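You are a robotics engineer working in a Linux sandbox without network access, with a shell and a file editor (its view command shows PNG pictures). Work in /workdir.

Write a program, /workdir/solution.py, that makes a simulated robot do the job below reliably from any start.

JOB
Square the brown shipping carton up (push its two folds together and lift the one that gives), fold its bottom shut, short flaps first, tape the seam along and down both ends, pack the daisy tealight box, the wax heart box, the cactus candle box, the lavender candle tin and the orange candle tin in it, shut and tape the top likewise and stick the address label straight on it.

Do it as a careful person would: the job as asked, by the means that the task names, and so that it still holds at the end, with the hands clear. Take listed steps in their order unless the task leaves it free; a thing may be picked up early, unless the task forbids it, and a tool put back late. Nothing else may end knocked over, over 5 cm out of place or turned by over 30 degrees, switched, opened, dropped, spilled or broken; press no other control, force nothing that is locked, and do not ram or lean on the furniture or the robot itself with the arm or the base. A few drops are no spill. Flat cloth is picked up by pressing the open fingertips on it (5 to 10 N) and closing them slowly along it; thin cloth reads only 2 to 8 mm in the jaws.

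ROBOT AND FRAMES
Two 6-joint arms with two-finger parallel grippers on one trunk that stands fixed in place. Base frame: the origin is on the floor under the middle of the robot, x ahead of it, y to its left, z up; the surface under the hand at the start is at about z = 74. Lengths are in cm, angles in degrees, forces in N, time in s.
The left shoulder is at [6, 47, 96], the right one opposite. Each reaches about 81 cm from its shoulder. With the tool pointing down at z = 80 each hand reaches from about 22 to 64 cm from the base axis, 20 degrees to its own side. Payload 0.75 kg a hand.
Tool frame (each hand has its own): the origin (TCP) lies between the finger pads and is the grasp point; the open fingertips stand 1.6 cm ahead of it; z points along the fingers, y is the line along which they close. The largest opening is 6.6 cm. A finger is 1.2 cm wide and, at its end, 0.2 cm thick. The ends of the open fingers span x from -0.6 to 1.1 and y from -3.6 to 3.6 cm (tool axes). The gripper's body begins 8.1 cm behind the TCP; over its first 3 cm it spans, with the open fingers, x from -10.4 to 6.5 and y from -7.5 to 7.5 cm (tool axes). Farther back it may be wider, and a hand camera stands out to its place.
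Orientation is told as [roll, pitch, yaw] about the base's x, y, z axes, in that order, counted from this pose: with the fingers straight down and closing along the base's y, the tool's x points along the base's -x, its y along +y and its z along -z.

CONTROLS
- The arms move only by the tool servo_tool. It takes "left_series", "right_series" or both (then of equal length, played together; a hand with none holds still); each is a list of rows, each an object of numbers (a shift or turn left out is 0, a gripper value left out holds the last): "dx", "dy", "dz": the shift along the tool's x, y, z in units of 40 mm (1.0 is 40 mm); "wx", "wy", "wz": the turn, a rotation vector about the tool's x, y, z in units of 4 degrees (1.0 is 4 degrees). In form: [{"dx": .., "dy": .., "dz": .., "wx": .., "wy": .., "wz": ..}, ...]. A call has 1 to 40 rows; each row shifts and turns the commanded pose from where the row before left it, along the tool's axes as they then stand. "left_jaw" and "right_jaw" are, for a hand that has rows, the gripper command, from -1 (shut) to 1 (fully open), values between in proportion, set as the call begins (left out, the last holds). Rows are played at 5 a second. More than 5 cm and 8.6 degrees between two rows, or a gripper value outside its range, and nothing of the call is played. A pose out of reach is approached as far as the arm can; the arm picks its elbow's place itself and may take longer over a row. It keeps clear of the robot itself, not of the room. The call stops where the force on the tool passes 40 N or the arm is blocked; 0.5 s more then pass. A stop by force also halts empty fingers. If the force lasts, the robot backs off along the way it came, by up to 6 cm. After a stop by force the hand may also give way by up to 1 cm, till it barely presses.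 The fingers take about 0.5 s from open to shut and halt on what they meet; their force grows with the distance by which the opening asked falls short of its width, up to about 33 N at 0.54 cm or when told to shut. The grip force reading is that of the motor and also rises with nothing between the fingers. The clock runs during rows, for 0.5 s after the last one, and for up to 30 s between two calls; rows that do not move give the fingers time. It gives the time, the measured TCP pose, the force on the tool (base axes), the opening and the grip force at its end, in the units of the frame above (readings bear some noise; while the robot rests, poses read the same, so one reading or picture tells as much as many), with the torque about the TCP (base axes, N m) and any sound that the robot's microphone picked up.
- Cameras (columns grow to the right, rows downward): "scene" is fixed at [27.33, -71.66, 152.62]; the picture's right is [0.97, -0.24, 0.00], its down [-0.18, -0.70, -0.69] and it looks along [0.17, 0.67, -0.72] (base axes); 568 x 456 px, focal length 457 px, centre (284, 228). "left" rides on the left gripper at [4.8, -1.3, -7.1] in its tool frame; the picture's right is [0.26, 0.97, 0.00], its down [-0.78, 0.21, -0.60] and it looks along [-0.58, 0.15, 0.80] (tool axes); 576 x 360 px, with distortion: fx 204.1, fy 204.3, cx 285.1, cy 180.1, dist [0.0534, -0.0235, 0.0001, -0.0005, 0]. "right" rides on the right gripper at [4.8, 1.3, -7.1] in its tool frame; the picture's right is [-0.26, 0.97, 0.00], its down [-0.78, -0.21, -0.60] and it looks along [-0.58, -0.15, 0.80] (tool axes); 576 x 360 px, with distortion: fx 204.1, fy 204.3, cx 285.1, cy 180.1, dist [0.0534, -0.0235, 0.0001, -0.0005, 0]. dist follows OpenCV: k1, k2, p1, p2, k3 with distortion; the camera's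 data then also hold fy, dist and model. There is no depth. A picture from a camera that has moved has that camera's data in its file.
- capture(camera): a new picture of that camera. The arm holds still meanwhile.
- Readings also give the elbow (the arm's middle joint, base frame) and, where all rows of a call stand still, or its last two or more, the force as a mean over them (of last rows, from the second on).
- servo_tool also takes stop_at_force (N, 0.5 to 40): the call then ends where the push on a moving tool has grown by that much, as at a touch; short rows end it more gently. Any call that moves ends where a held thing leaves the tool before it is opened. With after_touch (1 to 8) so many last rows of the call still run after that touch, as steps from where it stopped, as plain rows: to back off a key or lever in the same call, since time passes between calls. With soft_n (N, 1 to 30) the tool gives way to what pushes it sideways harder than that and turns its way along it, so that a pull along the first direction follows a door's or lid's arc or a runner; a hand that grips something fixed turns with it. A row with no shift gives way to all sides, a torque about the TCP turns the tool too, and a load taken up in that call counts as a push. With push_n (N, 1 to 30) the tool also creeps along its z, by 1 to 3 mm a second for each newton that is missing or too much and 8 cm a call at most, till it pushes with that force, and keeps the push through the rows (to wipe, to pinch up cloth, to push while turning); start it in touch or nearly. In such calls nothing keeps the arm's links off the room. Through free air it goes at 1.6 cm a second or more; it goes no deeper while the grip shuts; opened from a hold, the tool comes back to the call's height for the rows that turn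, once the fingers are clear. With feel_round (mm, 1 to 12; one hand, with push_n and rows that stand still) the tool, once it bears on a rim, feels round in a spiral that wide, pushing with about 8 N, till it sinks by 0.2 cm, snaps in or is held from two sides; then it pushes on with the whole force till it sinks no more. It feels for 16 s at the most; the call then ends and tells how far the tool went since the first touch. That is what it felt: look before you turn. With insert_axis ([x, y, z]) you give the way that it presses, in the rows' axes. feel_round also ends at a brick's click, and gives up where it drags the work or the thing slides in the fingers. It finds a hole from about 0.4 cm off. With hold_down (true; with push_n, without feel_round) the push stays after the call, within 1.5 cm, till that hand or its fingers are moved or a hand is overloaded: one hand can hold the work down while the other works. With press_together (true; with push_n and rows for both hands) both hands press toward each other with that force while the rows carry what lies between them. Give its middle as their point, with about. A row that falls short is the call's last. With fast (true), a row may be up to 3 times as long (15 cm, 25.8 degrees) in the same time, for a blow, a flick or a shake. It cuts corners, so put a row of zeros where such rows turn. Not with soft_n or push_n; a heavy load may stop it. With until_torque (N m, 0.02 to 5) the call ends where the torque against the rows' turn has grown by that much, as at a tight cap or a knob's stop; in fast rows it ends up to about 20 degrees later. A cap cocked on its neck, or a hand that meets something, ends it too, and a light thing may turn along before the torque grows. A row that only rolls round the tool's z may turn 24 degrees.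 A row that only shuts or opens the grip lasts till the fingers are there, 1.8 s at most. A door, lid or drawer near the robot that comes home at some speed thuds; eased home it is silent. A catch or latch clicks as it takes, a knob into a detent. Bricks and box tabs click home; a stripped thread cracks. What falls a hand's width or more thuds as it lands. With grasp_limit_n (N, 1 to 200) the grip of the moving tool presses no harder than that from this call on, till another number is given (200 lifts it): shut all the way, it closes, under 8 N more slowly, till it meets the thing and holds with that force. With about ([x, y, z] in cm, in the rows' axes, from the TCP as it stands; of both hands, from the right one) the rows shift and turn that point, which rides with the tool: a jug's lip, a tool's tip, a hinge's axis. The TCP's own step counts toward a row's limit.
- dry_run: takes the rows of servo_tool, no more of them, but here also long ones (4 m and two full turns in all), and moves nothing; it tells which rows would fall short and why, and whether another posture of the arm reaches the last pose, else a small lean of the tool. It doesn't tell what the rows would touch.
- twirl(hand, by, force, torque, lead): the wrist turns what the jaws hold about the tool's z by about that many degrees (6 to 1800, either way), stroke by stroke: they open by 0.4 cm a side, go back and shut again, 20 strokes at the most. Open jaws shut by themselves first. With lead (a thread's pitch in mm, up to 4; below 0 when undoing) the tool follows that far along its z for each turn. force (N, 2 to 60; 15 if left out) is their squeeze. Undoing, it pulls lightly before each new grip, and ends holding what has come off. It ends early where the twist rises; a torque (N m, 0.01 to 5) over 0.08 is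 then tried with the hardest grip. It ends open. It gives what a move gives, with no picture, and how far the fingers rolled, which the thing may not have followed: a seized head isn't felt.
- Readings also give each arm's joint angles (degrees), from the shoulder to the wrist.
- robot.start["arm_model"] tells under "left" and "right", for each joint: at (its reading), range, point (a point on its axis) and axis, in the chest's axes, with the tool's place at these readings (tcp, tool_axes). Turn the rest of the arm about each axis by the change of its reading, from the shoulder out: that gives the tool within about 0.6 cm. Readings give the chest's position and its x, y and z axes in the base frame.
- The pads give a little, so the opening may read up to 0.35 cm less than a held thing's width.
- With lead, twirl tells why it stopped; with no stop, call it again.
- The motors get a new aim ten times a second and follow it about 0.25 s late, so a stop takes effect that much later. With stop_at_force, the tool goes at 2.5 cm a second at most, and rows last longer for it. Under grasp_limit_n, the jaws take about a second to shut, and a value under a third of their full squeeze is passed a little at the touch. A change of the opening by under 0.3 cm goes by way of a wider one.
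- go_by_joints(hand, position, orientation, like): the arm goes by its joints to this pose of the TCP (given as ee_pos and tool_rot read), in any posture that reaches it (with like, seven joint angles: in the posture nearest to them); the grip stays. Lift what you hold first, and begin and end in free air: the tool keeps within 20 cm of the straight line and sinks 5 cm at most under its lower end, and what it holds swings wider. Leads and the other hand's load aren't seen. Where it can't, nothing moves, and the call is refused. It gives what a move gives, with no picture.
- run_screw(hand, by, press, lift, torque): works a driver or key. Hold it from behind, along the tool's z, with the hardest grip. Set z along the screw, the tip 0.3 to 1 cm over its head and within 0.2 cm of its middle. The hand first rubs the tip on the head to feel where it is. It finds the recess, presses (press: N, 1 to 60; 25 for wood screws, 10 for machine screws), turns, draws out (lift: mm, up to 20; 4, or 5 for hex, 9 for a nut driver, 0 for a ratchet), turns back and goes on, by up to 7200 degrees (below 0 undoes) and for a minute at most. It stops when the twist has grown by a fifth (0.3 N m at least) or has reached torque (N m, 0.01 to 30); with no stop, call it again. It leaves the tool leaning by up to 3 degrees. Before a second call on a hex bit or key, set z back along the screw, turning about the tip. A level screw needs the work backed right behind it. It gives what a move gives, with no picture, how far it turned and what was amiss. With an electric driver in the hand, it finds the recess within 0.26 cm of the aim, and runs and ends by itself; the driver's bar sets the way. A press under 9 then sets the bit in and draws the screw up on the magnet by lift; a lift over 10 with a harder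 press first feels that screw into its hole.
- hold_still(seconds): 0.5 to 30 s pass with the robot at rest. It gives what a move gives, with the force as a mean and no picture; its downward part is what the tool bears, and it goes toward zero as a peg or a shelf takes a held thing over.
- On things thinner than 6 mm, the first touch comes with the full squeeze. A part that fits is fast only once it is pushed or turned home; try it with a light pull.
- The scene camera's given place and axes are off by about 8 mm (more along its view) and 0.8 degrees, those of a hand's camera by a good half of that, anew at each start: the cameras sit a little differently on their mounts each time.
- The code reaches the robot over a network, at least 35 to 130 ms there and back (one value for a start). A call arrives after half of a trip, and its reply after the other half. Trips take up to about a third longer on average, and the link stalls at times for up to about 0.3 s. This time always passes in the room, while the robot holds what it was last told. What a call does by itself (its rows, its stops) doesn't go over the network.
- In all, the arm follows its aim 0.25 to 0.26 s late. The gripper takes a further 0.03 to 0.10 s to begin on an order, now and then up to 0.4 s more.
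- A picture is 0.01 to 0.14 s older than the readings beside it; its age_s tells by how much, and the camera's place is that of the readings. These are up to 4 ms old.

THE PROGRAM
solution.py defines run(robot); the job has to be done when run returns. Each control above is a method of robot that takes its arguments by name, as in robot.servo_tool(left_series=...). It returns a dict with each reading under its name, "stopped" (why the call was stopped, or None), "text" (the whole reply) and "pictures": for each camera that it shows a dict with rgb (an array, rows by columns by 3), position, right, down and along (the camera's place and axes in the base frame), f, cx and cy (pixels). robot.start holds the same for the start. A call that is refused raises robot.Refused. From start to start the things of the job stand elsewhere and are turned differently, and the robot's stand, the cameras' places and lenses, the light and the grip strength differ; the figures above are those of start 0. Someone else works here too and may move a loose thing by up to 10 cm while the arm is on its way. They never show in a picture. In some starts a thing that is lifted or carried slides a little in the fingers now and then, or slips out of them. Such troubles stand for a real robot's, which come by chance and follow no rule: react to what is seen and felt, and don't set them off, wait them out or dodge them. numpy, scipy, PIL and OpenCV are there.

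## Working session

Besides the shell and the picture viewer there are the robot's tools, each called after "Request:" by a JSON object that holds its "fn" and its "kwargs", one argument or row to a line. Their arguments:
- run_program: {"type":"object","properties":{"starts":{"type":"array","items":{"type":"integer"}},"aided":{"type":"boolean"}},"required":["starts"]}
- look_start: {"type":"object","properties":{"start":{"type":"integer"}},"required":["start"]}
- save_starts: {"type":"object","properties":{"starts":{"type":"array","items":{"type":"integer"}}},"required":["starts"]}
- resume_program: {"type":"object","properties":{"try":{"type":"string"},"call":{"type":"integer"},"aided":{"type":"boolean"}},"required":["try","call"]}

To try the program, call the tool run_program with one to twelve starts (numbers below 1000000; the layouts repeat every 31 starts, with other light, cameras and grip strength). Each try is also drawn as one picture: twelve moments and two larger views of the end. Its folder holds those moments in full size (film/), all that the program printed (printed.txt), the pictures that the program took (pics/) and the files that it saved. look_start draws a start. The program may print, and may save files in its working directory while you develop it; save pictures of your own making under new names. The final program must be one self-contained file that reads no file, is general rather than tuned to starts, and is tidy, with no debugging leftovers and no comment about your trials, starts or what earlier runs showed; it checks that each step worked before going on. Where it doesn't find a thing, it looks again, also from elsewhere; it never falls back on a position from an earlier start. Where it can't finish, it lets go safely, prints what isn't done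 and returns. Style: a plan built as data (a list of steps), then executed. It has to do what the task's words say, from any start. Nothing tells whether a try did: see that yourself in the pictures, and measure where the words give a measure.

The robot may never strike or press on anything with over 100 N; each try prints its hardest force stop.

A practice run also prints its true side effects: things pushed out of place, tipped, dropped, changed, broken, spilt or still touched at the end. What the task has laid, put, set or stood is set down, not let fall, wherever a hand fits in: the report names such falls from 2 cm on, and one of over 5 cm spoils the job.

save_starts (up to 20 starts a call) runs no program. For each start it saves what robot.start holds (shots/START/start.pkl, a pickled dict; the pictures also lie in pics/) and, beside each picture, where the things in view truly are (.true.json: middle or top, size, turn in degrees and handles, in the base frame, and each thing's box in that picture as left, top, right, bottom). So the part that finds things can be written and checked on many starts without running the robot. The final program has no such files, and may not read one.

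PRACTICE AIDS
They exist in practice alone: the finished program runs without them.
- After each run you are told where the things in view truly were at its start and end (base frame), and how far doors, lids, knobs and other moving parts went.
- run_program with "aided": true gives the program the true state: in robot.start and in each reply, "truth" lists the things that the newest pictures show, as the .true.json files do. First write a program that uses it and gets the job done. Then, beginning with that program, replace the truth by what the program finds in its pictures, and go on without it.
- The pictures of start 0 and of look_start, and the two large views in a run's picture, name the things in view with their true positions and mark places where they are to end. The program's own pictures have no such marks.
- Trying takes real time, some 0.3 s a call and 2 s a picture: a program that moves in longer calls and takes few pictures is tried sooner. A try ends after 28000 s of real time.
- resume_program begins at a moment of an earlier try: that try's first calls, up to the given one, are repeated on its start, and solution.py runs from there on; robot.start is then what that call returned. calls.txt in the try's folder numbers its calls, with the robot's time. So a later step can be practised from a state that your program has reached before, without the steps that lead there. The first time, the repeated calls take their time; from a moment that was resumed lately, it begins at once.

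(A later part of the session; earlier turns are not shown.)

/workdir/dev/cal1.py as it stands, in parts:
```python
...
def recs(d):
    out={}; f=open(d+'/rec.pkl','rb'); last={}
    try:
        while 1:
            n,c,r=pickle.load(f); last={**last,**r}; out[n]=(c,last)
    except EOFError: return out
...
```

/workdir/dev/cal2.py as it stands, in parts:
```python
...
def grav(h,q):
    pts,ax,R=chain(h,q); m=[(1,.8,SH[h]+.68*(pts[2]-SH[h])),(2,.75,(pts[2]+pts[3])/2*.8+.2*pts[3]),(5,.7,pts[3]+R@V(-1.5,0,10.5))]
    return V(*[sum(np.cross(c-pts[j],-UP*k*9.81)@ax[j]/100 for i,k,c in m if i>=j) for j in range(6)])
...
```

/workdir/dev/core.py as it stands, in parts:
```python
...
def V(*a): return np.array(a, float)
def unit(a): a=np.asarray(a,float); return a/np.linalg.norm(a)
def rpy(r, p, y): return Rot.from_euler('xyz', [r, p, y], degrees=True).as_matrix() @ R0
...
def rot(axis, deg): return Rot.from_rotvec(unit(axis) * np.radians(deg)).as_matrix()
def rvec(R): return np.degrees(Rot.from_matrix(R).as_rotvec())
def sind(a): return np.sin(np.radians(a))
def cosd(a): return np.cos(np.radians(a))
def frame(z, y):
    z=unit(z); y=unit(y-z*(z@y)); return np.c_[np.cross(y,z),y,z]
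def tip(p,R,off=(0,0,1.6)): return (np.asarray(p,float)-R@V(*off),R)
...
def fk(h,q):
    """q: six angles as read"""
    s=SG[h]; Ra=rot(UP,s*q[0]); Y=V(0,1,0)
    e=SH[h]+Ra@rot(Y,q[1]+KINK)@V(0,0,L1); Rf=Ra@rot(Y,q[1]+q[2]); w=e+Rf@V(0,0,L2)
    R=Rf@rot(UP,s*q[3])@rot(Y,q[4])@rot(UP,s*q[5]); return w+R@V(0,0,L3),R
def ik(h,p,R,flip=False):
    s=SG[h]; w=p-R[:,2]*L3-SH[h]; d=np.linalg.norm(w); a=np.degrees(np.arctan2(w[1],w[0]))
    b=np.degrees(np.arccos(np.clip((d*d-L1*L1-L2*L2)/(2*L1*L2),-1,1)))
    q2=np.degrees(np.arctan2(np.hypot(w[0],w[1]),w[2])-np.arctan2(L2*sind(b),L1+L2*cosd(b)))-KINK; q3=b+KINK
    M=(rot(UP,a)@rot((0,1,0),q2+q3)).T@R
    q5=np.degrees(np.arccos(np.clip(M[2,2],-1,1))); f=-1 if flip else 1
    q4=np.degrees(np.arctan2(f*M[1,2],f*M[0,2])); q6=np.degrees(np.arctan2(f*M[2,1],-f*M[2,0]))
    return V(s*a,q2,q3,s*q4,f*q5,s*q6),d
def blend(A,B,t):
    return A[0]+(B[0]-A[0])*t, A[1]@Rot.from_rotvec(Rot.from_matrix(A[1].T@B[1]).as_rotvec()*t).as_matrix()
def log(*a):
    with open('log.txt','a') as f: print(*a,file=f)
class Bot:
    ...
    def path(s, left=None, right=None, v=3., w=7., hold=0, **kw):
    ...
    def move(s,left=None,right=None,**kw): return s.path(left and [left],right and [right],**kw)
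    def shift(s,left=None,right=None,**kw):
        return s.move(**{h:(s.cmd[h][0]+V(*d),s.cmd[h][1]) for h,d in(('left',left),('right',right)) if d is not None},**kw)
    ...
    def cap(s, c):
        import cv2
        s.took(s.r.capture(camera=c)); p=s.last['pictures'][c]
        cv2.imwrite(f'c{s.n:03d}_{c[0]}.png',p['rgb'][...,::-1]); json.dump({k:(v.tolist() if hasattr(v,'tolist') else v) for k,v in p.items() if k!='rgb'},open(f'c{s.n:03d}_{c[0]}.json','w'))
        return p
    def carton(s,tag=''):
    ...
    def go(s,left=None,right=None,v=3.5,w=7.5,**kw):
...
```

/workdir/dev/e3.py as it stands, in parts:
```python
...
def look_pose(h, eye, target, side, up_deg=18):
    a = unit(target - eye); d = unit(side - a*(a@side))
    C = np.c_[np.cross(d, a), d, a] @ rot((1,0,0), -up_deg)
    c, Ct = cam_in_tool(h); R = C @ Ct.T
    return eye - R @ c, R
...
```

View /workdir/tmp/a.png

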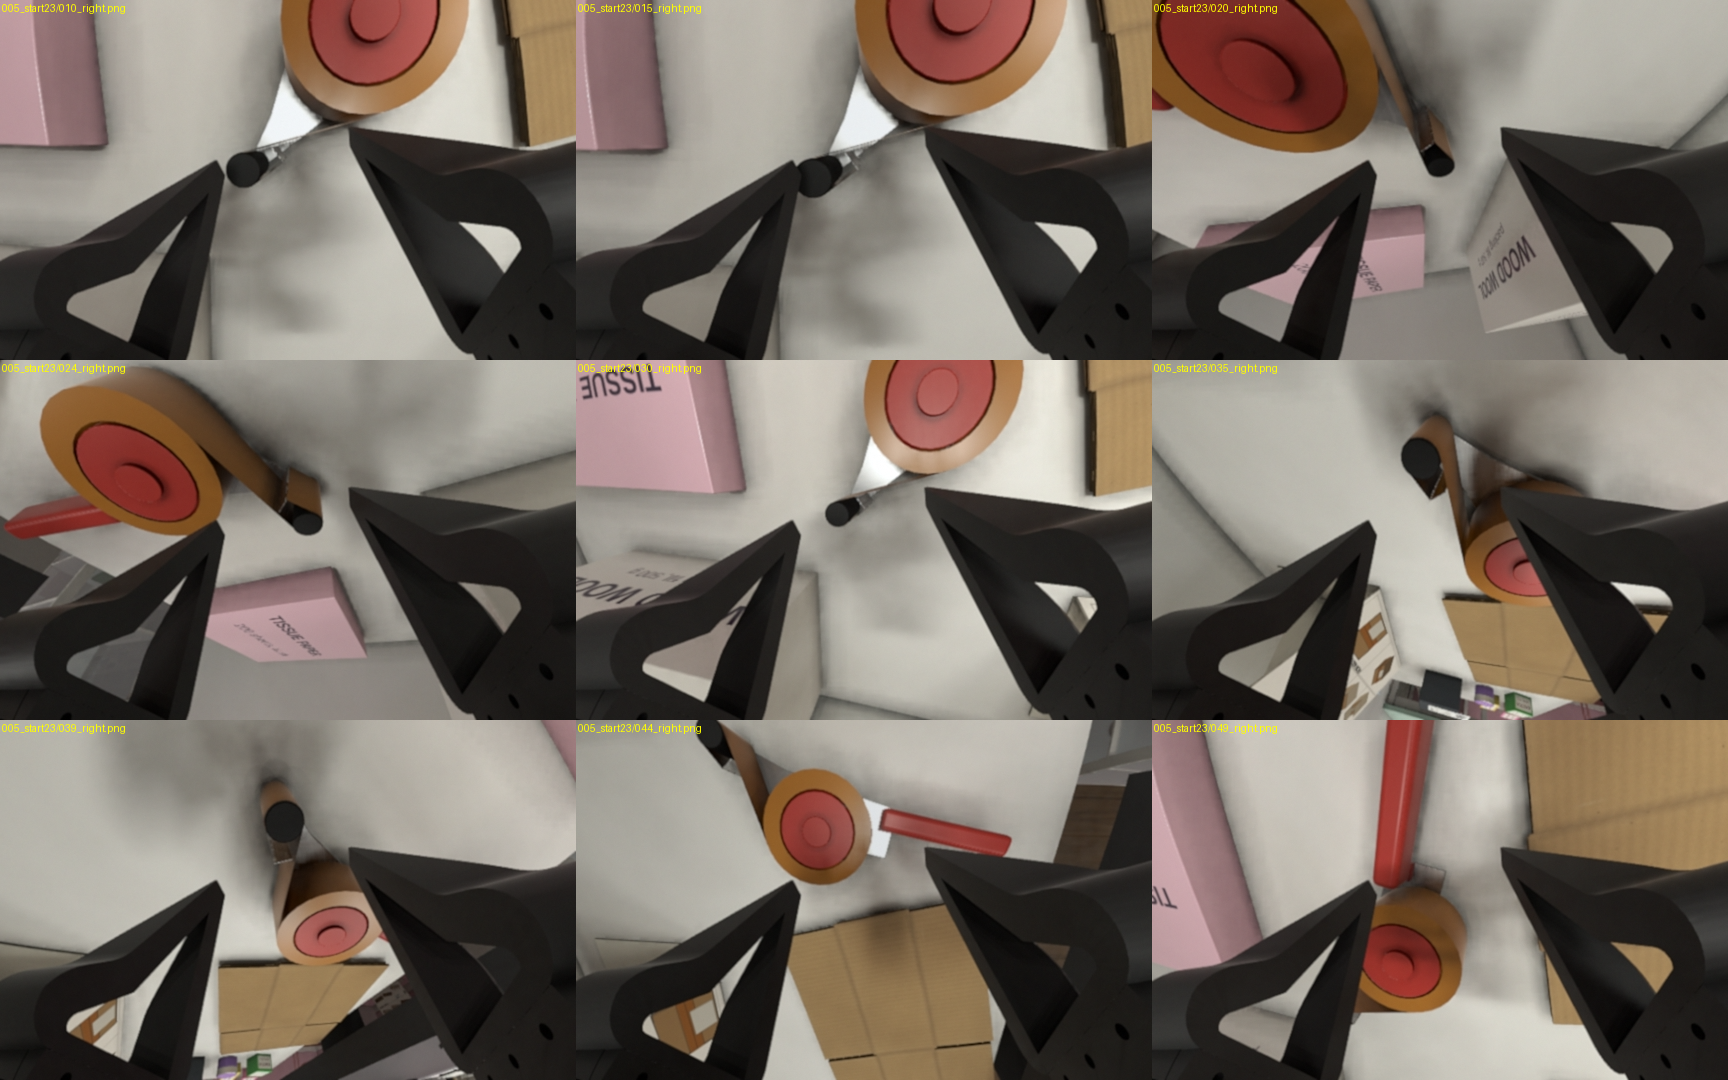

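```bash
cd /workdir/dev && cat > /workdir/tmp/t5.py <<'E'
import sys; sys.path.insert(0,'/workdir/dev')
from cal2 import *
for d in ('runs/011_start11','runs/011_start25'):
  R=recs('/workdir/'+d)
  for h in HANDS:
    X=[];prev=None
    for n in sorted(R):
        c,r=R[n]; q=np.delete(r[h+'_joint angles'],2); qc=ik(h,*c[h])[0]
        if prev is not None and np.abs(qc-prev).max()>3 and np.abs(qc-q).max()<4:
            X.append((qc-q,grav(h,q),qc-prev,q))
        prev=qc
    E,G,D,Q=map(np.array,zip(*X)); print(d,h,len(E))
    for j in range(6):
        m=np.abs(D[:,j])>2.5
        A=np.c_[G[m,j],np.sign(D[m,j]),np.ones(m.sum())]; x=np.linalg.lstsq(A,E[m,j],rcond=None)[0]
        print('  j',j,x,'res',np.std(A@x-E[m,j]).round(2),'g range',G[:,j].min().round(1),G[:,j].max().round(1), E[m,j][:12])
E
python3 /workdir/tmp/t5.py
```

```text
runs/011_start11 left 38
  j 0 [0.   0.12 0.03] res 0.16 g range 0.0 0.0 [ 0.1   0.11 -0.2  -0.12 -0.17  0.12 -0.17  0.4   0.22  0.07 -0.13  0.18]
  j 1 [-0.21  1.35  0.8 ] res 0.22 g range 4.9 9.2 [-1.5   0.66  1.    0.39  0.47 -2.13  0.49 -1.95  0.05 -2.59 -2.17 -1.87]
  j 2 [-0.1   0.5   0.48] res 0.36 g range 3.2 3.7 [-0.6  -1.18 -0.14 -0.32  0.65  0.88 -0.47  0.57  0.28  0.54  0.6  -0.53]
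  j 3 [0.25 0.24 0.35] res 0.35 g range -0.7 0.3 [ 0.84  0.52  0.27  0.55  0.34  0.13 -0.1  -0.03 -0.09  0.4   0.31  1.04]
  j 4 [-0.3   0.26 -0.14] res 0.23 g range -0.3 0.5 [-0.7   0.64  0.23 -0.27  0.26 -0.79 -0.31 -0.4  -0.71 -0.62  0.09 -0.08]
  j 5 [ 0.07  0.21 -0.07] res 0.31 g range -0.1 0.1 [-0.1  -0.05 -0.17 -0.04  0.24  0.11 -0.56 -0.12 -0.04 -0.51  0.14 -0.7 ]
runs/011_start11 right 38
  j 0 [0.   0.15 0.13] res 0.31 g range 0.0 0.0 [ 0.4   0.59  0.32  0.31  0.14  0.64  0.12 -0.11 -0.38  0.1   0.04 -0.08]
  j 1 [-0.03  1.05 -0.2 ] res 0.36 g range 2.3 8.4 [-1.6   0.21  0.66  0.78 -1.61  0.7  -1.    1.36 -1.18 -1.11  1.14  1.03]
  j 2 [-0.01  0.49 -0.2 ] res 0.28 g range 2.2 3.6 [-0.   -0.57 -1.1  -0.56  0.54  0.53 -0.12 -1.28  0.72  0.51 -1.09 -0.85]
  j 3 [ 0.99  0.26 -0.33] res 0.31 g range -0.4 0.4 [-0.3  -0.67 -0.8  -0.72 -0.51 -0.27  0.18 -0.18 -1.   -0.91 -0.72 -0.72]
  j 4 [0.44 0.42 0.02] res 0.22 g range -0.5 0.4 [-0.2   0.41  0.33 -0.28 -0.3  -0.56  0.53 -0.41 -0.28  0.71  0.51  0.3 ]
  j 5 [1.4  0.42 0.21] res 0.51 g range -0.1 0.1 [ 0.3  -0.13  0.04 -0.37 -0.1  -0.25  0.77 -0.83  0.13 -1.69 -0.73  0.83]
runs/011_start25 left 38
  j 0 [0.   0.18 0.04] res 0.19 g range 0.0 0.0 [ 0.5   0.03 -0.29  0.11  0.25 -0.34  0.23  0.21 -0.32  0.44 -0.08  0.14]
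  j 1 [-0.26  1.25  1.43] res 0.22 g range 4.8 9.0 [-1.7   0.87  0.55  0.57 -2.02  0.19 -2.21  0.81 -1.78  0.31 -1.79 -1.68]
  j 2 [ 0.36  0.54 -1.17] res 0.4 g range 3.0 3.8 [-0.2  -0.83 -0.74 -0.71  0.64  0.02  0.86  0.16 -0.18  0.76  0.39 -1.5 ]
  j 3 [1.46 0.39 0.74] res 0.42 g range -0.6 0.1 [ 0.63  0.47 -0.12  0.01  0.63  0.36 -0.28 -0.27  0.53 -0.32  0.21  0.03]
  j 4 [-0.58  0.28 -0.03] res 0.26 g range -0.4 0.5 [ 0.   -0.22  0.09  0.05 -0.35  0.64 -0.09 -0.5   0.31 -0.27 -0.15 -0.31]
  j 5 [ 1.03  0.31 -0.03] res 0.4 g range -0.1 0.1 [ 0.3  -0.48 -0.02  0.   -0.17  0.35  0.15 -0.47 -0.23 -0.11  0.79  0.12]
runs/011_start25 right 32
  j 0 [0.   0.16 0.06] res 0.24 g range 0.0 0.0 [ 0.6   0.18  0.15 -0.4  -0.28 -0.03  0.06  0.34  0.21  0.8   0.16  0.24]
  j 1 [-0.07  1.09  0.  ] res 0.29 g range 2.4 7.9 [-2.    0.72  0.35 -1.54 -1.61  0.35 -1.39  0.25  0.63  0.63 -1.33  0.55]
  j 2 [ 0.1   0.64 -0.44] res 0.31 g range 2.3 3.6 [ 0.8   0.27  0.9   0.49  0.09 -1.17  0.4   0.36 -1.2  -0.79  0.79 -0.29]
  j 3 [ 1.23  0.22 -0.27] res 0.2 g range -0.5 0.4 [-0.45 -0.4  -0.44 -0.78 -0.43 -0.72 -0.47 -1.45 -0.66 -0.54 -0.58 -0.16]
  j 4 [1.05 0.55 0.08] res 0.24 g range -0.4 0.3 [ 0.05 -1.    0.03  0.12 -0.92 -1.07 -0.98  0.36  0.56 -0.47  0.26  0.81]
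  j 5 [-0.62  0.3   0.25] res 0.44 g range -0.0 0.1 [ 0.4  -0.1   0.46  0.63  0.41  0.85  0.58  1.09  0.03  1.21 -0.   -0.04]
```

```bash
cd /workdir
cat > dev/core2.py <<'E'

import pickle, cv2
OFFS={11:{'left':V(.62,-.06,-.24,-1.15,-1.75,3.12),'right':V(-.4,.11,-.55,2.58,-2.61,2.79)},
      25:{'left':V(1.31,-.33,.32,-2.83,-2.03,2.71),'right':V(-1.26,-.2,-.26,4.55,.62,-2.56)}}
FRIC=V(.13,1.0,.45,.2,.3,.25); BIAS=V(0,-.55,0,0,0,0)
class Bot(Bot):
    def __init__(s, robot, start=11, n0=0, cmds=None):
        s.r=robot; s.last=robot.start; s.n=n0; s.T={}; s.hist={}; s.off=OFFS[start]
        s.cmd={}; s.aim={}; s.qd={}; s.fs={}
        if cmds:
            s.hist={k:x for k,x in pickle.load(open('/workdir/runs/'+cmds+'/cmds.pkl','rb')).items() if k<=n0}
            s.cmd,s.T,s.aim,s.qd,s.fs,s.last=[dict(x) for x in s.hist[n0]]
        else:
            for h in HANDS: s.sync(h); s.aim[h]=fk(h,s.q(h)+BIAS*.5)
        s.took(robot.start,0)
    def sync(s,h):
        s.aim[h]=s.read(h); s.cmd[h]=s.pose(h); s.qd[h]=s.q(h)+s.off[h]; s.fs[h]=np.zeros(6)
    def took(s,r,k=1):
        s.last={**s.last,**r}; s.n+=k
        for t in r.get('truth') or []: s.T[t['name'].replace('brown shipping ','').replace('carton ','')]=dict(t,n=s.n)
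        s.hist[s.n]=[dict(x) for x in (s.cmd,s.T,s.aim,s.qd,s.fs,{k:v for k,v in s.last.items() if k not in('pictures','truth','text')})]
        with open('rec.pkl','ab') as f: pickle.dump((s.n,dict(s.cmd),{k:v for k,v in r.items() if k!='pictures'}),f)
        return r
    def save(s): pickle.dump(s.hist,open('cmds.pkl','wb'))
    def read(s,h): return V(*s.last[h + '_ee_pos']), rpy(*s.last[h + '_tool_rot'])
    def pose(s,h): return fk(h,s.q(h)+s.off[h])
    def step(s,h,pose):
        q,d=ik(h,*pose)
        if d>59.8 or q[4]<8: log('REACH',h,d,q)
        s.fs[h]=np.clip(s.fs[h]+(q-s.qd[h])/.25,-1,1); s.qd[h]=q; s.cmd[h]=pose
        return fk(h,q-s.off[h]+BIAS+FRIC*s.fs[h])
    def play(s, left=None, right=None, **kw):
        A={h:[s.aim[h]]+[s.step(h,x) for x in P] for h,P in(('left',left),('right',right)) if P}
        B={h:[] for h in A}
        for i in range(len(left or right)):
            n=max(max(1,int(np.ceil(np.linalg.norm(x[i+1][0]-x[i][0])/4.9)),int(np.ceil(np.linalg.norm(rvec(x[i][1].T@x[i+1][1]))/8.4))) for x in A.values())
            for h,x in A.items(): B[h]+=[blend(x[i],x[i+1],k/n) for k in range(1,n+1)]
        for i in range(0,len(B[h]),40):
            a={}
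            for h,P in B.items():
                p,R=s.aim[h]; a[h+'_series']=[]
                for q,Q in P[i:i+40]:
                    a[h+'_series'].append(dict(zip(('dx','dy','dz','wx','wy','wz'),map(float,np.r_[R.T@(q-p)/4,rvec(R.T@Q)/4])))); p,R=q,Q
                s.aim[h]=p,R
            s.took(s.r.servo_tool(**a,**kw))
            extra=[l for l in s.last['text'].split('\n') if not l.startswith(('left_','right_','clock','chest','left joints','right joints','truth','stops so far'))]
            if extra: log('  TEXT',s.n,[e[:300] for e in extra])
            if s.last['stopped'] or 'out of reach' in s.last['text']:
                log('STOP',s.last['stopped'])
                for h in B: s.sync(h)
                break
        return s.last
    def show(s, tag='', hs=HANDS):
        o=f'#{s.n} {tag}'
        for h in hs:
            p,R=s.pose(h); c,Rc=s.cmd[h]
            o+=f" | {h[0]} tip={(p+R[:,2]*1.6).round(1)} e={(p-c).round(1)} F={np.round(s.last[h+'_force']).astype(int)}"
        log(o)
def run(robot):
    b=Bot(robot,**(globals().get('RESUME') or dict(start=11 if robot.start['pictures']['scene']['position'][1]>0 else 25)))
    try: main(b)
    finally: b.save()
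E
cat > dev/mk <<'E'
#!/bin/sh
cd /workdir/dev; cat core.py core2.py "$@" > ../solution.py
E
chmod +x dev/mk
sed -n 1,10p dev/e3.py | head -9 >> dev/core2.py
cat > dev/e4.py <<'E'
def main(b):
    if b.off is OFFS[25]: return carve(b)
    t=b.T['carton']; u=-V(cosd(t['yaw']),sind(t['yaw']),0); v=np.cross(u,UP); c=V(*t['centre'][:2],74)
    A=c+12*u; B=c-12*u; C=c-29*u
    RL=lambda a: frame(-UP*cosd(a)-u*sind(a), -u)
    RR=frame(-UP,-v)
    L=lambda p,a=30:tip(p,RL(a)); Rr=lambda p:tip(p,RR,(-.6,0,1.6))
    log(RL(30),RR,ik('left',*L(A)),ik('right',*Rr(C)))
    b.go(left=L(A+1.5*u+10*UP),right=Rr(C-.7*u+10*UP),left_jaw=-.9,right_jaw=.6); b.show()
    b.move(L(A+1.5*u+.6*UP),Rr(C-.7*u+.6*UP),v=1.5); b.show()
    for z in (.3,0,-.3):
        b.move(L(A+1.5*u+z*UP),Rr(C-.7*u+z*UP)); b.show(z)
    b.cap('scene'); b.carton()
    def at(a,sq=.7):
        f=max(0,a-85)
        pa=B+24*(u*cosd(f)+UP*sind(f))+UP*.1; pc=B+17*(-u*cosd(a-f)+UP*sind(a-f))+UP*(-.5-1*min(1,a/60)); d=unit(pc-pa)
        return L(pa+d*sq*V(1,1,min(1,f/10)),30+10*min(1,a/85)),Rr(pc-d*sq)
    b.move(*at(2),v=.5); b.show(); b.carton()
    a0=2
    for a1 in (8,20,40,60,80,90,100,110,125,110,100,90,80,70):
        P=[at(a) for a in np.linspace(a0,a1,8)[1:]]; a0=a1
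        b.play([p[0] for p in P],[p[1] for p in P]); b.show(a1)
        if a1 in(40,90,125): b.cap('scene')
        b.carton()
    b.shift(u*2+UP*2,-u*3); b.shift(u*2+UP*10,UP*6); b.cap('scene'); b.carton()
    b.took(b.r.hold_still(seconds=10)); b.carton()
def carve(b):
    b.go(left=fk('left',V(20,0,80,0,90,0)))
    P=V(44,-14,86); z=unit(V(.5,.5,-.7))
    for jaw in(-1,1):
      for eye,ths in((V(32,-2,108),range(-150,151,30)),):
        for th in list(ths)[::-jaw]:
            R=frame(z,V(-1,1,0))@rot(UP,th)
            b.go(right=(P,R),left=look_pose('left',eye,P-7*z,V(-.3,-1,0),14),right_jaw=jaw); b.cap('left'); b.cap('scene')
      b.cap('right')
E
dev/mk e4.py
```

```text
(no output)
```

Request:
{"fn": "run_program", "kwargs": {
  "starts": [11,25],
  "aided": true
}}

```text
start 11: the program ran to its end; ended at 55 s after 29 calls; force stops 0; side effects: none; picture: runs/012_start11/film.png
truly, at the start (base frame, cm): brown shipping carton middle [41.7, -11.5, 74.2], turned -84.0 degrees; daisy tealight box middle [42.2, 21.9, 75.2], turned -75.0 degrees; brown shipping carton inside top [37.3, -11.9, 82.8], turned -84.0 degrees; wax heart box middle [33.7, 25.1, 75.3], turned -82.0 degrees; cactus candle box middle [31.8, 11.5, 76.0], turned -38.0 degrees; lavender candle tin middle [46.2, 9.4, 75.9], turned -85.0 degrees; orange candle tin middle [59.5, 24.9, 75.9], turned 122.0 degrees; address label middle [57.1, 12.1, 81.5], turned -80.0 degrees; brown shipping carton left bottom flap middle [32.4, -8.9, 74.9], turned to 0.0 degrees (shut 90.0, open 0.0); brown shipping carton front bottom flap middle [32.4, -12.4, 74.2], turned to 0.0 degrees (shut 90.0, open 0.0); brown shipping carton left wall middle [41.4, -8.0, 74.9],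 turned to 2.0 degrees (shut 90.0, open 0.0); brown shipping carton back bottom flap middle [34.0, -29.3, 75.2], turned to 0.0 degrees (shut 90.0, open 0.0); brown shipping carton left top flap middle [50.3, -7.1, 74.9], turned to 0.0 degrees (shut 90.0, open 0.0); label feeder middle [59.7, 12.6, 77.7], turned -80.0 degrees; brown shipping carton front top flap middle [51.1, -10.6, 74.2], turned to 0.0 degrees (shut 90.0, open 0.0); brown shipping carton back wall middle [43.4, -28.4, 75.2], turned to 178.0 degrees (shut 90.0, open 0.0)
truly, at the end (base frame, cm): brown shipping carton middle [42.2, -12.1, 74.2], turned -85.0 degrees; daisy tealight box middle [42.2, 21.9, 75.2], turned -75.0 degrees; brown shipping carton inside top [37.8, -12.5, 82.8], turned -85.0 degrees; wax heart box middle [33.7, 25.1, 75.3], turned -82.0 degrees; cactus candle box middle [31.8, 11.5, 76.0], turned -38.0 degrees; lavender candle tin middle [46.2, 9.4, 75.9], turned -85.0 degrees; orange candle tin middle [59.5, 24.9, 75.9], turned 122.0 degrees; address label middle [57.1, 12.1, 81.5], turned -80.0 degrees; brown shipping carton left wall middle [41.5, -3.6, 82.1], turned to 64.6 degrees (shut 90.0, open 0.0); brown shipping carton left bottom flap middle [32.5, -4.4, 82.1], turned to 0.0 degrees (shut 90.0, open 0.0); brown shipping carton left top flap middle [50.4, -2.8, 82.1], turned to 0.0 degrees (shut 90.0, open 0.0); brown shipping carton back wall middle [42.8, -19.3, 89.9], turned to 115.4 degrees (shut 90.0, open 0.0); brown shipping carton right wall middle [43.6, -27.8, 82.0], turned to 64.6 degrees (shut 90.0, open 0.0); brown shipping carton right bottom flap middle [34.6, -28.6, 82.0], turned to -0.0 degrees (shut 90.0, open 0.0); brown shipping carton back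 bottom flap middle [33.5, -20.1, 89.9], turned to 0.0 degrees (shut 90.0, open 0.0); brown shipping carton right top flap middle [52.5, -27.1, 82.0], turned to -0.0 degrees (shut 90.0, open 0.0)
truly, parts that move: brown shipping carton left bottom flap turns from 90 (shut) to 0 (open) degrees: 0 at the start, 0 to 0 on the way, 0 at the end; brown shipping carton front bottom flap turns from 90 (shut) to 0 (open) degrees: 0 at the start, 0 to 0.7 on the way, 0.7 at the end; brown shipping carton left wall turns from 90 (shut) to 0 (open) degrees: 2 at the start, 2 to 131.6 on the way, 64.6 at the end; brown shipping carton back bottom flap turns from 90 (shut) to 0 (open) degrees: 0 at the start, 0 to 0 on the way, 0 at the end; brown shipping carton left top flap turns from 90 (shut) to 0 (open) degrees: 0 at the start, 0 to 0 on the way, 0 at the end; brown shipping carton front top flap turns from 90 (shut) to 0 (open) degrees: 0 at the start, 0 to 0 on the way, 0 at the end; brown shipping carton back wall turns from 90 (shut) to 0 (open) degrees: 178 at the start, 48.4 to 178 on the way, 115.4 at the end; brown shipping carton back top flap turns from 90 (shut) to 0 (open) degrees: 0 at the start, 0 to 0 on the way, 0 at the end

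start 25: the program ran to its end; ended at 69 s after 71 calls; force stops 0; side effects: none; picture: runs/012_start25/film.png
truly, at the start (base frame, cm): brown shipping carton middle [39.3, -13.8, 74.2], turned -90.0 degrees; daisy tealight box middle [44.6, 23.4, 75.2], turned -91.0 degrees; brown shipping carton inside top [34.8, -13.8, 82.8], turned -90.0 degrees; wax heart box middle [36.4, 25.7, 75.3], turned 75.0 degrees; cactus candle box middle [32.4, 14.3, 76.0], turned -109.0 degrees; lavender candle tin middle [43.3, 10.6, 75.9], turned 161.0 degrees; orange candle tin middle [57.3, 26.3, 75.9], turned 52.0 degrees; address label middle [57.0, 12.8, 81.5], turned -96.0 degrees; brown shipping carton left bottom flap middle [30.3, -10.2, 74.9], turned to 0.0 degrees (shut 90.0, open 0.0); brown shipping carton left wall middle [39.3, -10.3, 74.9], turned to 2.0 degrees (shut 90.0, open 0.0); brown shipping carton front bottom flap middle [29.9, -13.8, 74.2], turned to 0.0 degrees (shut 90.0, open 0.0); brown shipping carton left top flap middle [48.3, -10.3, 74.9], turned to 0.0 degrees (shut 90.0, open 0.0); label feeder middle [59.6, 12.6, 77.7], turned -96.0 degrees; brown shipping carton front top flap middle [48.7, -13.8, 74.2], turned to 0.0 degrees (shut 90.0, open 0.0); brown shipping carton back bottom flap middle [29.9, -30.7, 75.2], turned to 0.0 degrees (shut 90.0, open 0.0); brown shipping carton back wall middle [39.3, -30.8, 75.2], turned to 178.0 degrees (shut 90.0, open 0.0)
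truly, at the end (base frame, cm): daisy tealight box middle [44.6, 23.4, 75.2], turned -91.0 degrees; brown shipping carton inside top [34.8, -13.8, 82.8], turned -90.0 degrees; wax heart box middle [36.4, 25.7, 75.3], turned 75.0 degrees; cactus candle box middle [32.4, 14.3, 76.0], turned -109.0 degrees; lavender candle tin middle [43.3, 10.6, 75.9], turned 161.0 degrees; orange candle tin middle [57.3, 26.3, 75.9], turned 52.0 degrees; address label middle [57.0, 12.8, 81.5], turned -96.0 degrees; brown shipping carton left top flap middle [48.3, -10.3, 74.9], turned to 0.0 degrees (shut 90.0, open 0.0); brown shipping carton front top flap middle [48.7, -13.8, 74.2], turned to 0.0 degrees (shut 90.0, open 0.0); brown shipping carton left wall middle [39.3, -10.3, 74.9], turned to 2.0 degrees (shut 90.0, open 0.0); brown shipping carton left bottom flap middle [30.3, -10.2, 74.9], turned to 0.0 degrees (shut 90.0, open 0.0); brown shipping carton front bottom flap middle [29.9, -13.8, 74.2], turned to 0.0 degrees (shut 90.0, open 0.0); brown shipping carton back top flap middle [48.7, -30.8, 75.2], turned to 0.0 degrees (shut 90.0, open 0.0); brown shipping carton back wall middle [39.3, -30.8, 75.2], turned to 178.0 degrees (shut 90.0, open 0.0); brown shipping carton right top flap middle [48.3, -34.3, 74.5], turned to -0.0 degrees (shut 90.0, open 0.0); brown shipping carton right wall middle [39.3, -34.3, 74.5], turned to 2.0 degrees (shut 90.0, open 0.0)
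truly, parts that move: brown shipping carton left bottom flap turns from 90 (shut) to 0 (open) degrees: 0 at the start, 0 to 0 on the way, 0 at the end; brown shipping carton left wall turns from 90 (shut) to 0 (open) degrees: 2 at the start, 2 to 2 on the way, 2 at the end; brown shipping carton front bottom flap turns from 90 (shut) to 0 (open) degrees: 0 at the start, 0 to 0 on the way, 0 at the end; brown shipping carton left top flap turns from 90 (shut) to 0 (open) degrees: 0 at the start, 0 to 0 on the way, 0 at the end; brown shipping carton front top flap turns from 90 (shut) to 0 (open) degrees: 0 at the start, 0 to 0 on the way, 0 at the end; brown shipping carton back bottom flap turns from 90 (shut) to 0 (open) degrees: 0 at the start, 0 to 0 on the way, 0 at the end; brown shipping carton back wall turns from 90 (shut) to 0 (open) degrees: 178 at the start, 178 to 178 on the way, 178 at the end; brown shipping carton right bottom flap turns from 90 (shut) to 0 (open) degrees: -0 at the start, -0 to -0 on the way, -0 at the end
```

```bash
cd /workdir && cat runs/012_start11/log.txt | sed 's/ pe gun.*\]\] / /; s/| rW.*//' | cut -c1-200; cat runs/012_start25/log.txt | cut -c1-200 | head
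```

```text
[[ 0.99  0.09  0.05]
 [ 0.1  -0.86 -0.5 ]
 [ 0.    0.5  -0.87]] [[ 0.1  -0.99 -0.  ]
 [-0.99 -0.1  -0.  ]
 [ 0.    0.   -1.  ]] (array([  47.08,   46.98,   83.26,   36.7 ,   30.17, -155.85]), np.float64(49.03344646500168)) (array([  8.88,  30.33, 110.51,   0.  ,  39.15, -87.12]), np.float64(39.26687433578
#1  | l tip=[40.4  2.1 83.7] e=[ 0.1  0.1 -0.3] F=[ 1 -1  4] | r tip=[ 44.8 -41.3  84. ] e=[-0.   0.3  0. ] F=[ 7  2 -1]
#2  | l tip=[40.3  2.1 74.5] e=[ 0.   0.2 -0.1] F=[-3  4  4] | r tip=[ 44.8 -41.4  74.6] e=[-0.   0.2 -0. ] F=[2 0 4]
#3 0.3 | l tip=[40.4  2.  74.4] e=[0.1 0.1 0.1] F=[-5  6  5] | r tip=[ 44.8 -41.4  74.1] e=[-0.   0.2 -0.2] F=[ 2 -1  4]
#4 0 | l tip=[40.4  1.9 74.4] e=[0.1 0.  0.4] F=[-9 11 11] | r tip=[ 44.8 -41.4  74.1] e=[-0.   0.2  0.1] F=[ 0  0 12]
#5 -0.3 | l tip=[40.5  1.8 74.3] e=[ 0.2 -0.2  0.6] F=[-9 14 16] | r tip=[ 44.9 -41.4  74.1] e=[0.  0.2 0.4] F=[-6 -2 18]
#6  t=10.5 carton [41.7, -11.5, 74.2] yaw -84.0 tilt 0  | lW [41.4, -8.0, 74.9] 2.0 | bW [43.4, -28.4, 75.2] 178.0 | lB 0 fB 0 bB 0 lT 0 bT 0
#7  | l tip=[41.1  0.5 74.4] e=[0.6 0.7 0.3] F=[-12  20  12] | r tip=[ 44.7 -40.7  74.1] e=[ 0.  -0.5  0. ] F=[ 0 -9 -2]
#7  t=12.2 carton [41.8, -11.6, 74.2] yaw -85.0 tilt 0  | lW [41.4, -8.1, 74.9] 2.0 | bW [43.4, -28.5, 75.2] 178.0 | lB 0 fB 0 bB 0 lT 0 fT 0
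#8 8 | l tip=[41.2  0.4 74.3] e=[0.6 0.7 0.2] F=[ 0 10 16] | r tip=[ 44.6 -40.7  75.4] e=[-0.1 -0.7 -0.3] F=[ 4 -7 -7]
#8  t=14.2 carton [41.8, -11.6, 74.6] yaw -85.0 tilt 2  | lW [41.5, -8.1, 75.1] 2.0 | bW [43.3, -28.5, 76.1] 178.0 | lB 0 fB 0 bB 0 lT 0 fT 0
#9 20 | l tip=[41.2  0.5 74.3] e=[0.6 0.7 0.2] F=[ 0  8 10] | r tip=[ 44.7 -40.4  78.7] e=[ 0.1 -1.1 -0.2] F=[  1 -11  -6]
#9  t=16.2 carton [41.8, -11.5, 75.5] yaw -85.0 tilt 6  | lW [41.5, -8.0, 75.8] 2.2 | bW [43.4, -28.2, 78.4] 177.8 | lB 0 fB 0 bB 0 lT 0 fT 0
#10 40 | l tip=[41.2  0.4 74.3] e=[0.7 0.6 0.2] F=[3 5 5] | r tip=[ 44.6 -37.4  83.7] e=[ 0.3 -1.1  0.1] F=[ -1 -10  -2]
#11  t=18.2 carton [41.9, -11.7, 74.2] yaw -84.0 tilt 0  | lW [41.4, -6.4, 79.6] 36.9 
#12 60 | l tip=[41.2  0.4 74.3] e=[0.7 0.6 0.2] F=[3 7 0] | r tip=[ 44.2 -33.1  88. ] e=[ 0.4 -1.2  1. ] F=[ -4 -11   6]
#12  t=20.4 carton [42.0, -11.7, 74.2] yaw -84.0 tilt 0  | lW [41.2, -4.2, 81.7] 57.5 
#13 80 | l tip=[41.4  0.3 74.4] e=[0.9 0.5 0.4] F=[-8 15  1] | r tip=[ 43.8 -26.7  90.2] e=[ 0.5 -0.4  1.3] F=[-8 -8 14]
#13  t=22.4 carton [42.2, -11.9, 74.4] yaw -84.0 tilt 1  | lW [41.1, -1.0, 83.2] 82.5 
#14 90 | l tip=[41.1  0.3 75.1] e=[ 0.6  0.5 -1.2] F=[ 3  5 -8] | r tip=[ 43.7 -25.4  90.4] e=[ 0.5 -0.5  1.3] F=[-3 -8 19]
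#15  t=24.4 carton [42.2, -12.0, 74.7] yaw -85.0 tilt 3  | lW [41.1, -0.4, 84.0] 89.4 
#16 100 | l tip=[42.  -0.6 79.8] e=[ 1.4  0.4 -0.6] F=[-3 16 -4] | r tip=[ 43.8 -25.8  90.4] e=[ 0.6 -0.9  1.2] F=[ -6 -12  13]
#16  t=26.6 carton [42.6, -12.5, 77.1] yaw -86.0 tilt 14  | lW [41.8, -1.3, 88.6] 100.2 
#17 110 | l tip=[42.3 -2.5 84.6] e=[ 1.6 -0.1  0.3] F=[-2 13  1] | r tip=[ 43.8 -25.7  90.3] e=[ 0.7 -0.9  1.1] F=[ -6 -10  10]
#17  t=28.6 carton [42.9, -13.6, 79.4] yaw -86.0 tilt 26  | lW [42.2, -3.1, 93.4] 113.3 
#18 125 | l tip=[42.3 -6.6 90.3] e=[ 1.2 -0.8  0.9] F=[-10  19   5] | r tip=[ 43.7 -25.4  90.3] e=[ 0.6 -0.6  0.9] F=[-1 -8  4]
#19  t=30.6 carton [42.9, -15.7, 82.3] yaw -85.0 tilt 43  | lW [42.2, -7.1, 99.2] 131.6 
#20 110 | l tip=[42.  -2.9 85.1] e=[ 1.3 -0.5  0.7] F=[4 6 7] | r tip=[ 43.8 -25.5  90.4] e=[ 0.7 -0.7  1.1] F=[ 5 -5 19]
#20  t=32.8 carton [42.7, -13.8, 79.7] yaw -85.0 tilt 28  | lW [41.8, -3.4, 94.0] 115.9 
#21 100 | l tip=[41.9 -1.  80.9] e=[ 1.2 -0.   0.4] F=[0 8 7] | r tip=[ 43.8 -25.5  90.4] e=[ 0.7 -0.6  1.2] F=[ 2 -7 19]
#21  t=34.9 carton [42.6, -12.9, 77.6] yaw -85.0 tilt 17  | lW [41.6, -1.7, 89.8] 104.7 
#22 90 | l tip=[41.5 -0.1 76.5] e=[0.9 0.1 0.2] F=[2 4 3] | r tip=[ 43.8 -25.3  90.4] e=[ 0.6 -0.4  1.3] F=[-1 -7 22]
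#23  t=36.9 carton [42.5, -12.5, 75.4] yaw -85.0 tilt 6  | lW [41.3, -0.7, 85.4] 94.4 
#24 80 | l tip=[41.4 -0.1 74.3] e=[ 0.9 -0.   0.3] F=[-7 13 10] | r tip=[ 43.7 -26.3  90.4] e=[0.4 0.  1.5] F=[ 9  4 13]
#24  t=39.0 carton [42.5, -12.4, 74.4] yaw -85.0 tilt 1  | lW [41.3, -1.0, 83.3] 85.9 
#25 70 | l tip=[41.5 -0.1 74.3] e=[ 1.  -0.   0.3] F=[-8 13  8] | r tip=[ 44.2 -29.6  89.7] e=[ 0.5 -0.4  1.6] F=[ 8  0 14]
#25  t=41.3 carton [42.5, -12.4, 74.4] yaw -85.0 tilt 1  | lW [41.5, -2.7, 82.9] 74.3 
#28  t=43.7 carton [42.2, -12.1, 74.2] yaw -85.0 tilt 0  | lW [41.5, -3.6, 82.1] 64.6 
#29  t=54.5 carton [42.2, -12.1, 74.2] yaw -85.0 tilt 0  | lW [41.5, -3.6, 82.1] 64.6 
BAD goal right [ 39.39  19.93 117.48 122.68   4.73  83.28] 36.392797557474736
REACH right 36.56880225688181 [ 39.49  19.96 117.06 121.69   5.45  83.01]
REACH right 36.39279755747475 [ 39.39  19.93 117.48 122.68   4.73  83.28]
BAD goal right [ 39.39  19.93 117.48 122.68   4.73 113.28] 36.392797557474736
REACH right 36.39279755747475 [ 39.39  19.93 117.48 122.68   4.73  90.05]
REACH right 36.39279755747475 [ 39.39  19.93 117.48 122.68   4.73  96.83]
REACH right 36.39279755747475 [ 39.39  19.93 117.48 122.68   4.73 103.6 ]
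REACH right 36.39279755747475 [ 39.39  19.93 117.48 122.68   4.73 110.38]
REACH right 36.39279755747475 [ 39.39  19.93 117.48 122.68   4.73 113.28]
BAD goal right [ 39.39  19.93 117.48 122.68   4.73 143.28] 36.392797557474736
```

View /workdir/runs/012_start11/film.png

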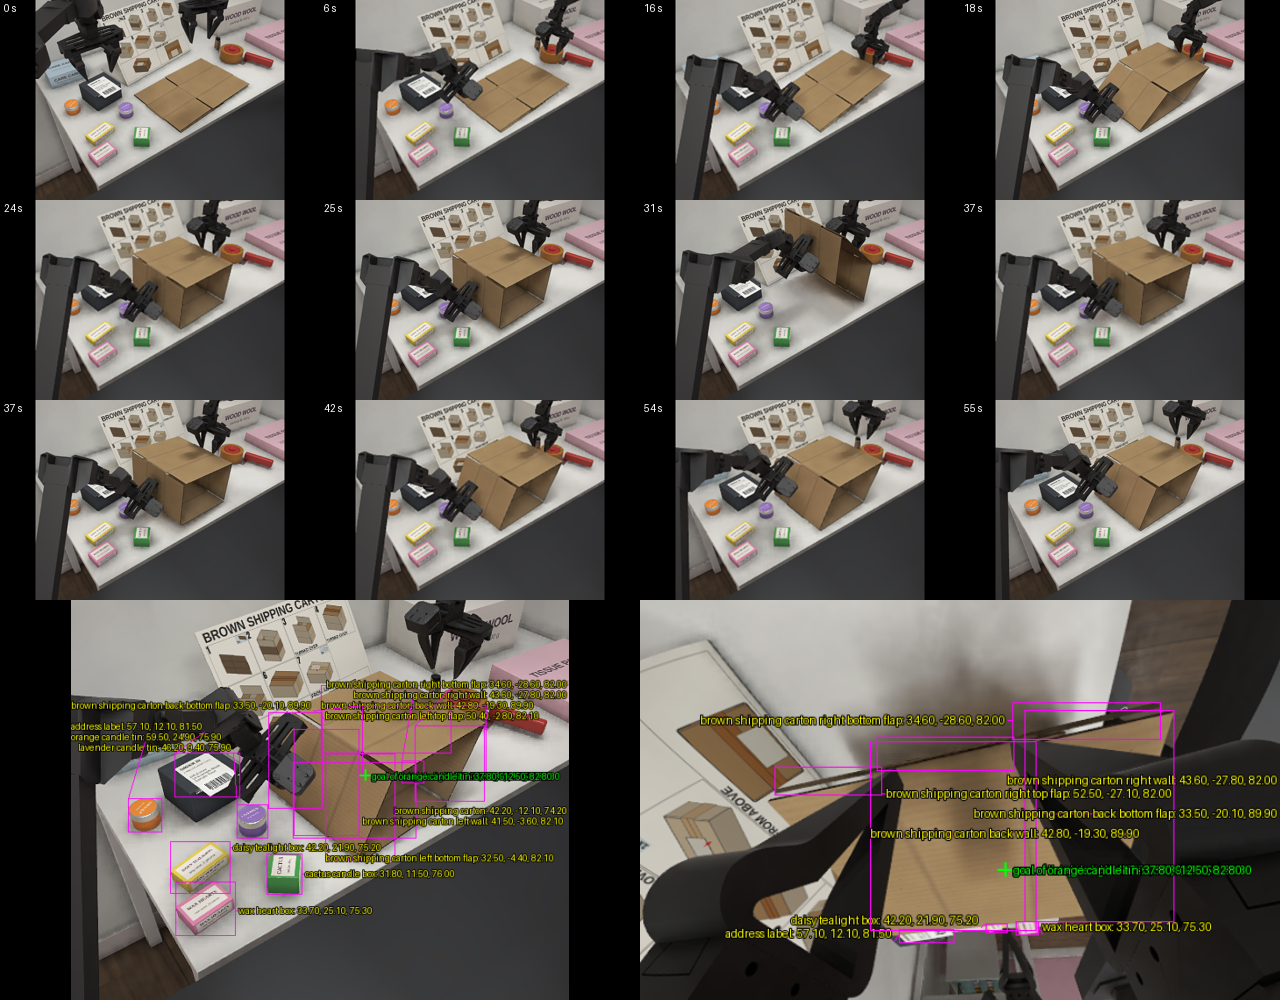

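```bash
cd /workdir && cat > dev/e5.py <<'E'
RESUME=dict(start=11,n0=19,cmds='012_start11')
def main(b):
    t=dict(centre=[41.7,-11.5],yaw=-84); u=-V(cosd(t['yaw']),sind(t['yaw']),0); v=np.cross(u,UP); c=V(*t['centre'][:2],74)
    A=c+12*u; B=c-12*u; C=c-29*u
    RL=lambda a: frame(-UP*cosd(a)-u*sind(a), -u)
    RR=frame(-UP,-v)
    L=lambda p,a=30:tip(p,RL(a)); Rr=lambda p:tip(p,RR,(-.6,0,1.6))
    def at(a,sq=.7):
        f=max(0,a-85)
        pa=B+24*(u*cosd(f)+UP*sind(f))+UP*.1; pc=B+17*(-u*cosd(a-f)+UP*sind(a-f))+UP*(-.5-1*min(1,a/60)); d=unit(pc-pa)
        return L(pa+d*sq*V(1,1,min(1,f/10)),30+10*min(1,a/85)),Rr(pc-d*sq)
    def arc(a0,a1,n=16):
        P=[at(a) for a in np.linspace(a0,a1,n)[1:]]; b.play([p[0] for p in P],[p[1] for p in P]); b.carton(a1)
    for dwell,amax in((0,125),(25,125),(0,145),(25,145)):
        if b.n>19: b.move(*at(85),v=1); arc(85,amax)
        if dwell: b.took(b.r.hold_still(seconds=dwell))
        arc(amax,85)
        for k in range(4): b.shift(right=-u*2.5,v=1); b.carton('rel')
        b.took(b.r.hold_still(seconds=10)); b.carton('wait')
E
dev/mk e5.py
```

```text
(no output)
```

Request:
{"fn": "resume_program", "kwargs": {
  "try": "012_start11",
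  "call": 19,
  "aided": true
}}

```text
start 11: the program ran to its end; ended at 172 s after 32 calls; force stops 2, the hardest at 40 N; side effects: none; picture: runs/013_start11/film.png
truly, at the start (base frame, cm): brown shipping carton middle [41.7, -11.5, 74.2], turned -84.0 degrees; daisy tealight box middle [42.2, 21.9, 75.2], turned -75.0 degrees; brown shipping carton inside top [37.3, -11.9, 82.8], turned -84.0 degrees; wax heart box middle [33.7, 25.1, 75.3], turned -82.0 degrees; cactus candle box middle [31.8, 11.5, 76.0], turned -38.0 degrees; lavender candle tin middle [46.2, 9.4, 75.9], turned -85.0 degrees; orange candle tin middle [59.5, 24.9, 75.9], turned 122.0 degrees; address label middle [57.1, 12.1, 81.5], turned -80.0 degrees; brown shipping carton left bottom flap middle [32.4, -8.9, 74.9], turned to 0.0 degrees (shut 90.0, open 0.0); brown shipping carton front bottom flap middle [32.4, -12.4, 74.2], turned to 0.0 degrees (shut 90.0, open 0.0); brown shipping carton left wall middle [41.4, -8.0, 74.9], turned to 2.0 degrees (shut 90.0, open 0.0); brown shipping carton back bottom flap middle [34.0, -29.3, 75.2], turned to 0.0 degrees (shut 90.0, open 0.0); brown shipping carton left top flap middle [50.3, -7.1, 74.9], turned to 0.0 degrees (shut 90.0, open 0.0); label feeder middle [59.7, 12.6, 77.7], turned -80.0 degrees; brown shipping carton front top flap middle [51.1, -10.6, 74.2], turned to 0.0 degrees (shut 90.0, open 0.0); brown shipping carton back wall middle [43.4, -28.4, 75.2], turned to 178.0 degrees (shut 90.0, open 0.0)
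truly, at the end (base frame, cm): brown shipping carton middle [44.5, -15.7, 74.2], turned -85.0 degrees; daisy tealight box middle [42.2, 21.9, 75.2], turned -75.0 degrees; wax heart box middle [33.7, 25.1, 75.3], turned -82.0 degrees; cactus candle box middle [31.8, 11.5, 76.0], turned -38.0 degrees; lavender candle tin middle [46.2, 9.4, 75.9], turned -85.0 degrees; orange candle tin middle [59.5, 24.9, 75.9], turned 122.0 degrees; address label middle [57.1, 12.1, 81.5], turned -80.0 degrees; brown shipping carton left wall middle [43.6, -5.0, 82.8], turned to 79.9 degrees (shut 90.0, open 0.0); brown shipping carton back wall middle [44.7, -18.7, 91.3], turned to 100.1 degrees (shut 90.0, open 0.0); brown shipping carton right wall middle [45.6, -29.3, 82.7], turned to 79.9 degrees (shut 90.0, open 0.0); brown shipping carton right bottom flap middle [36.6, -30.0, 82.7], turned to 1.4 degrees (shut 90.0, open 0.0); brown shipping carton left bottom flap middle [34.6, -5.8, 82.8], turned to -0.0 degrees (shut 90.0, open 0.0); brown shipping carton back bottom flap middle [35.3, -19.4, 91.3], turned to 0.3 degrees (shut 90.0, open 0.0); brown shipping carton left top flap middle [52.5, -4.3, 82.8], turned to 0.0 degrees (shut 90.0, open 0.0); brown shipping carton back top flap middle [54.1, -17.9, 91.3], turned to 0.2 degrees (shut 90.0, open 0.0); brown shipping carton right top flap middle [54.5, -28.6, 82.7], turned to -0.0 degrees (shut 90.0, open 0.0)
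truly, parts that move: brown shipping carton left bottom flap turns from 90 (shut) to 0 (open) degrees: 0 at the start, 0 to 0 on the way, -0 at the end; brown shipping carton front bottom flap turns from 90 (shut) to 0 (open) degrees: 0 at the start, -0.6 to 1.3 on the way, -0.6 at the end; brown shipping carton left wall turns from 90 (shut) to 0 (open) degrees: 2 at the start, 2 to 135 on the way, 79.9 at the end; brown shipping carton back bottom flap turns from 90 (shut) to 0 (open) degrees: 0 at the start, 0 to 0.3 on the way, 0.3 at the end; brown shipping carton left top flap turns from 90 (shut) to 0 (open) degrees: 0 at the start, 0 to 0 on the way, 0 at the end; brown shipping carton front top flap turns from 90 (shut) to 0 (open) degrees: 0 at the start, 0 to 0.4 on the way, 0.4 at the end; brown shipping carton back wall turns from 90 (shut) to 0 (open) degrees: 178 at the start, 45 to 178 on the way, 100.1 at the end; brown shipping carton back top flap turns from 90 (shut) to 0 (open) degrees: 0 at the start, 0 to 0.2 on the way, 0.2 at the end
```

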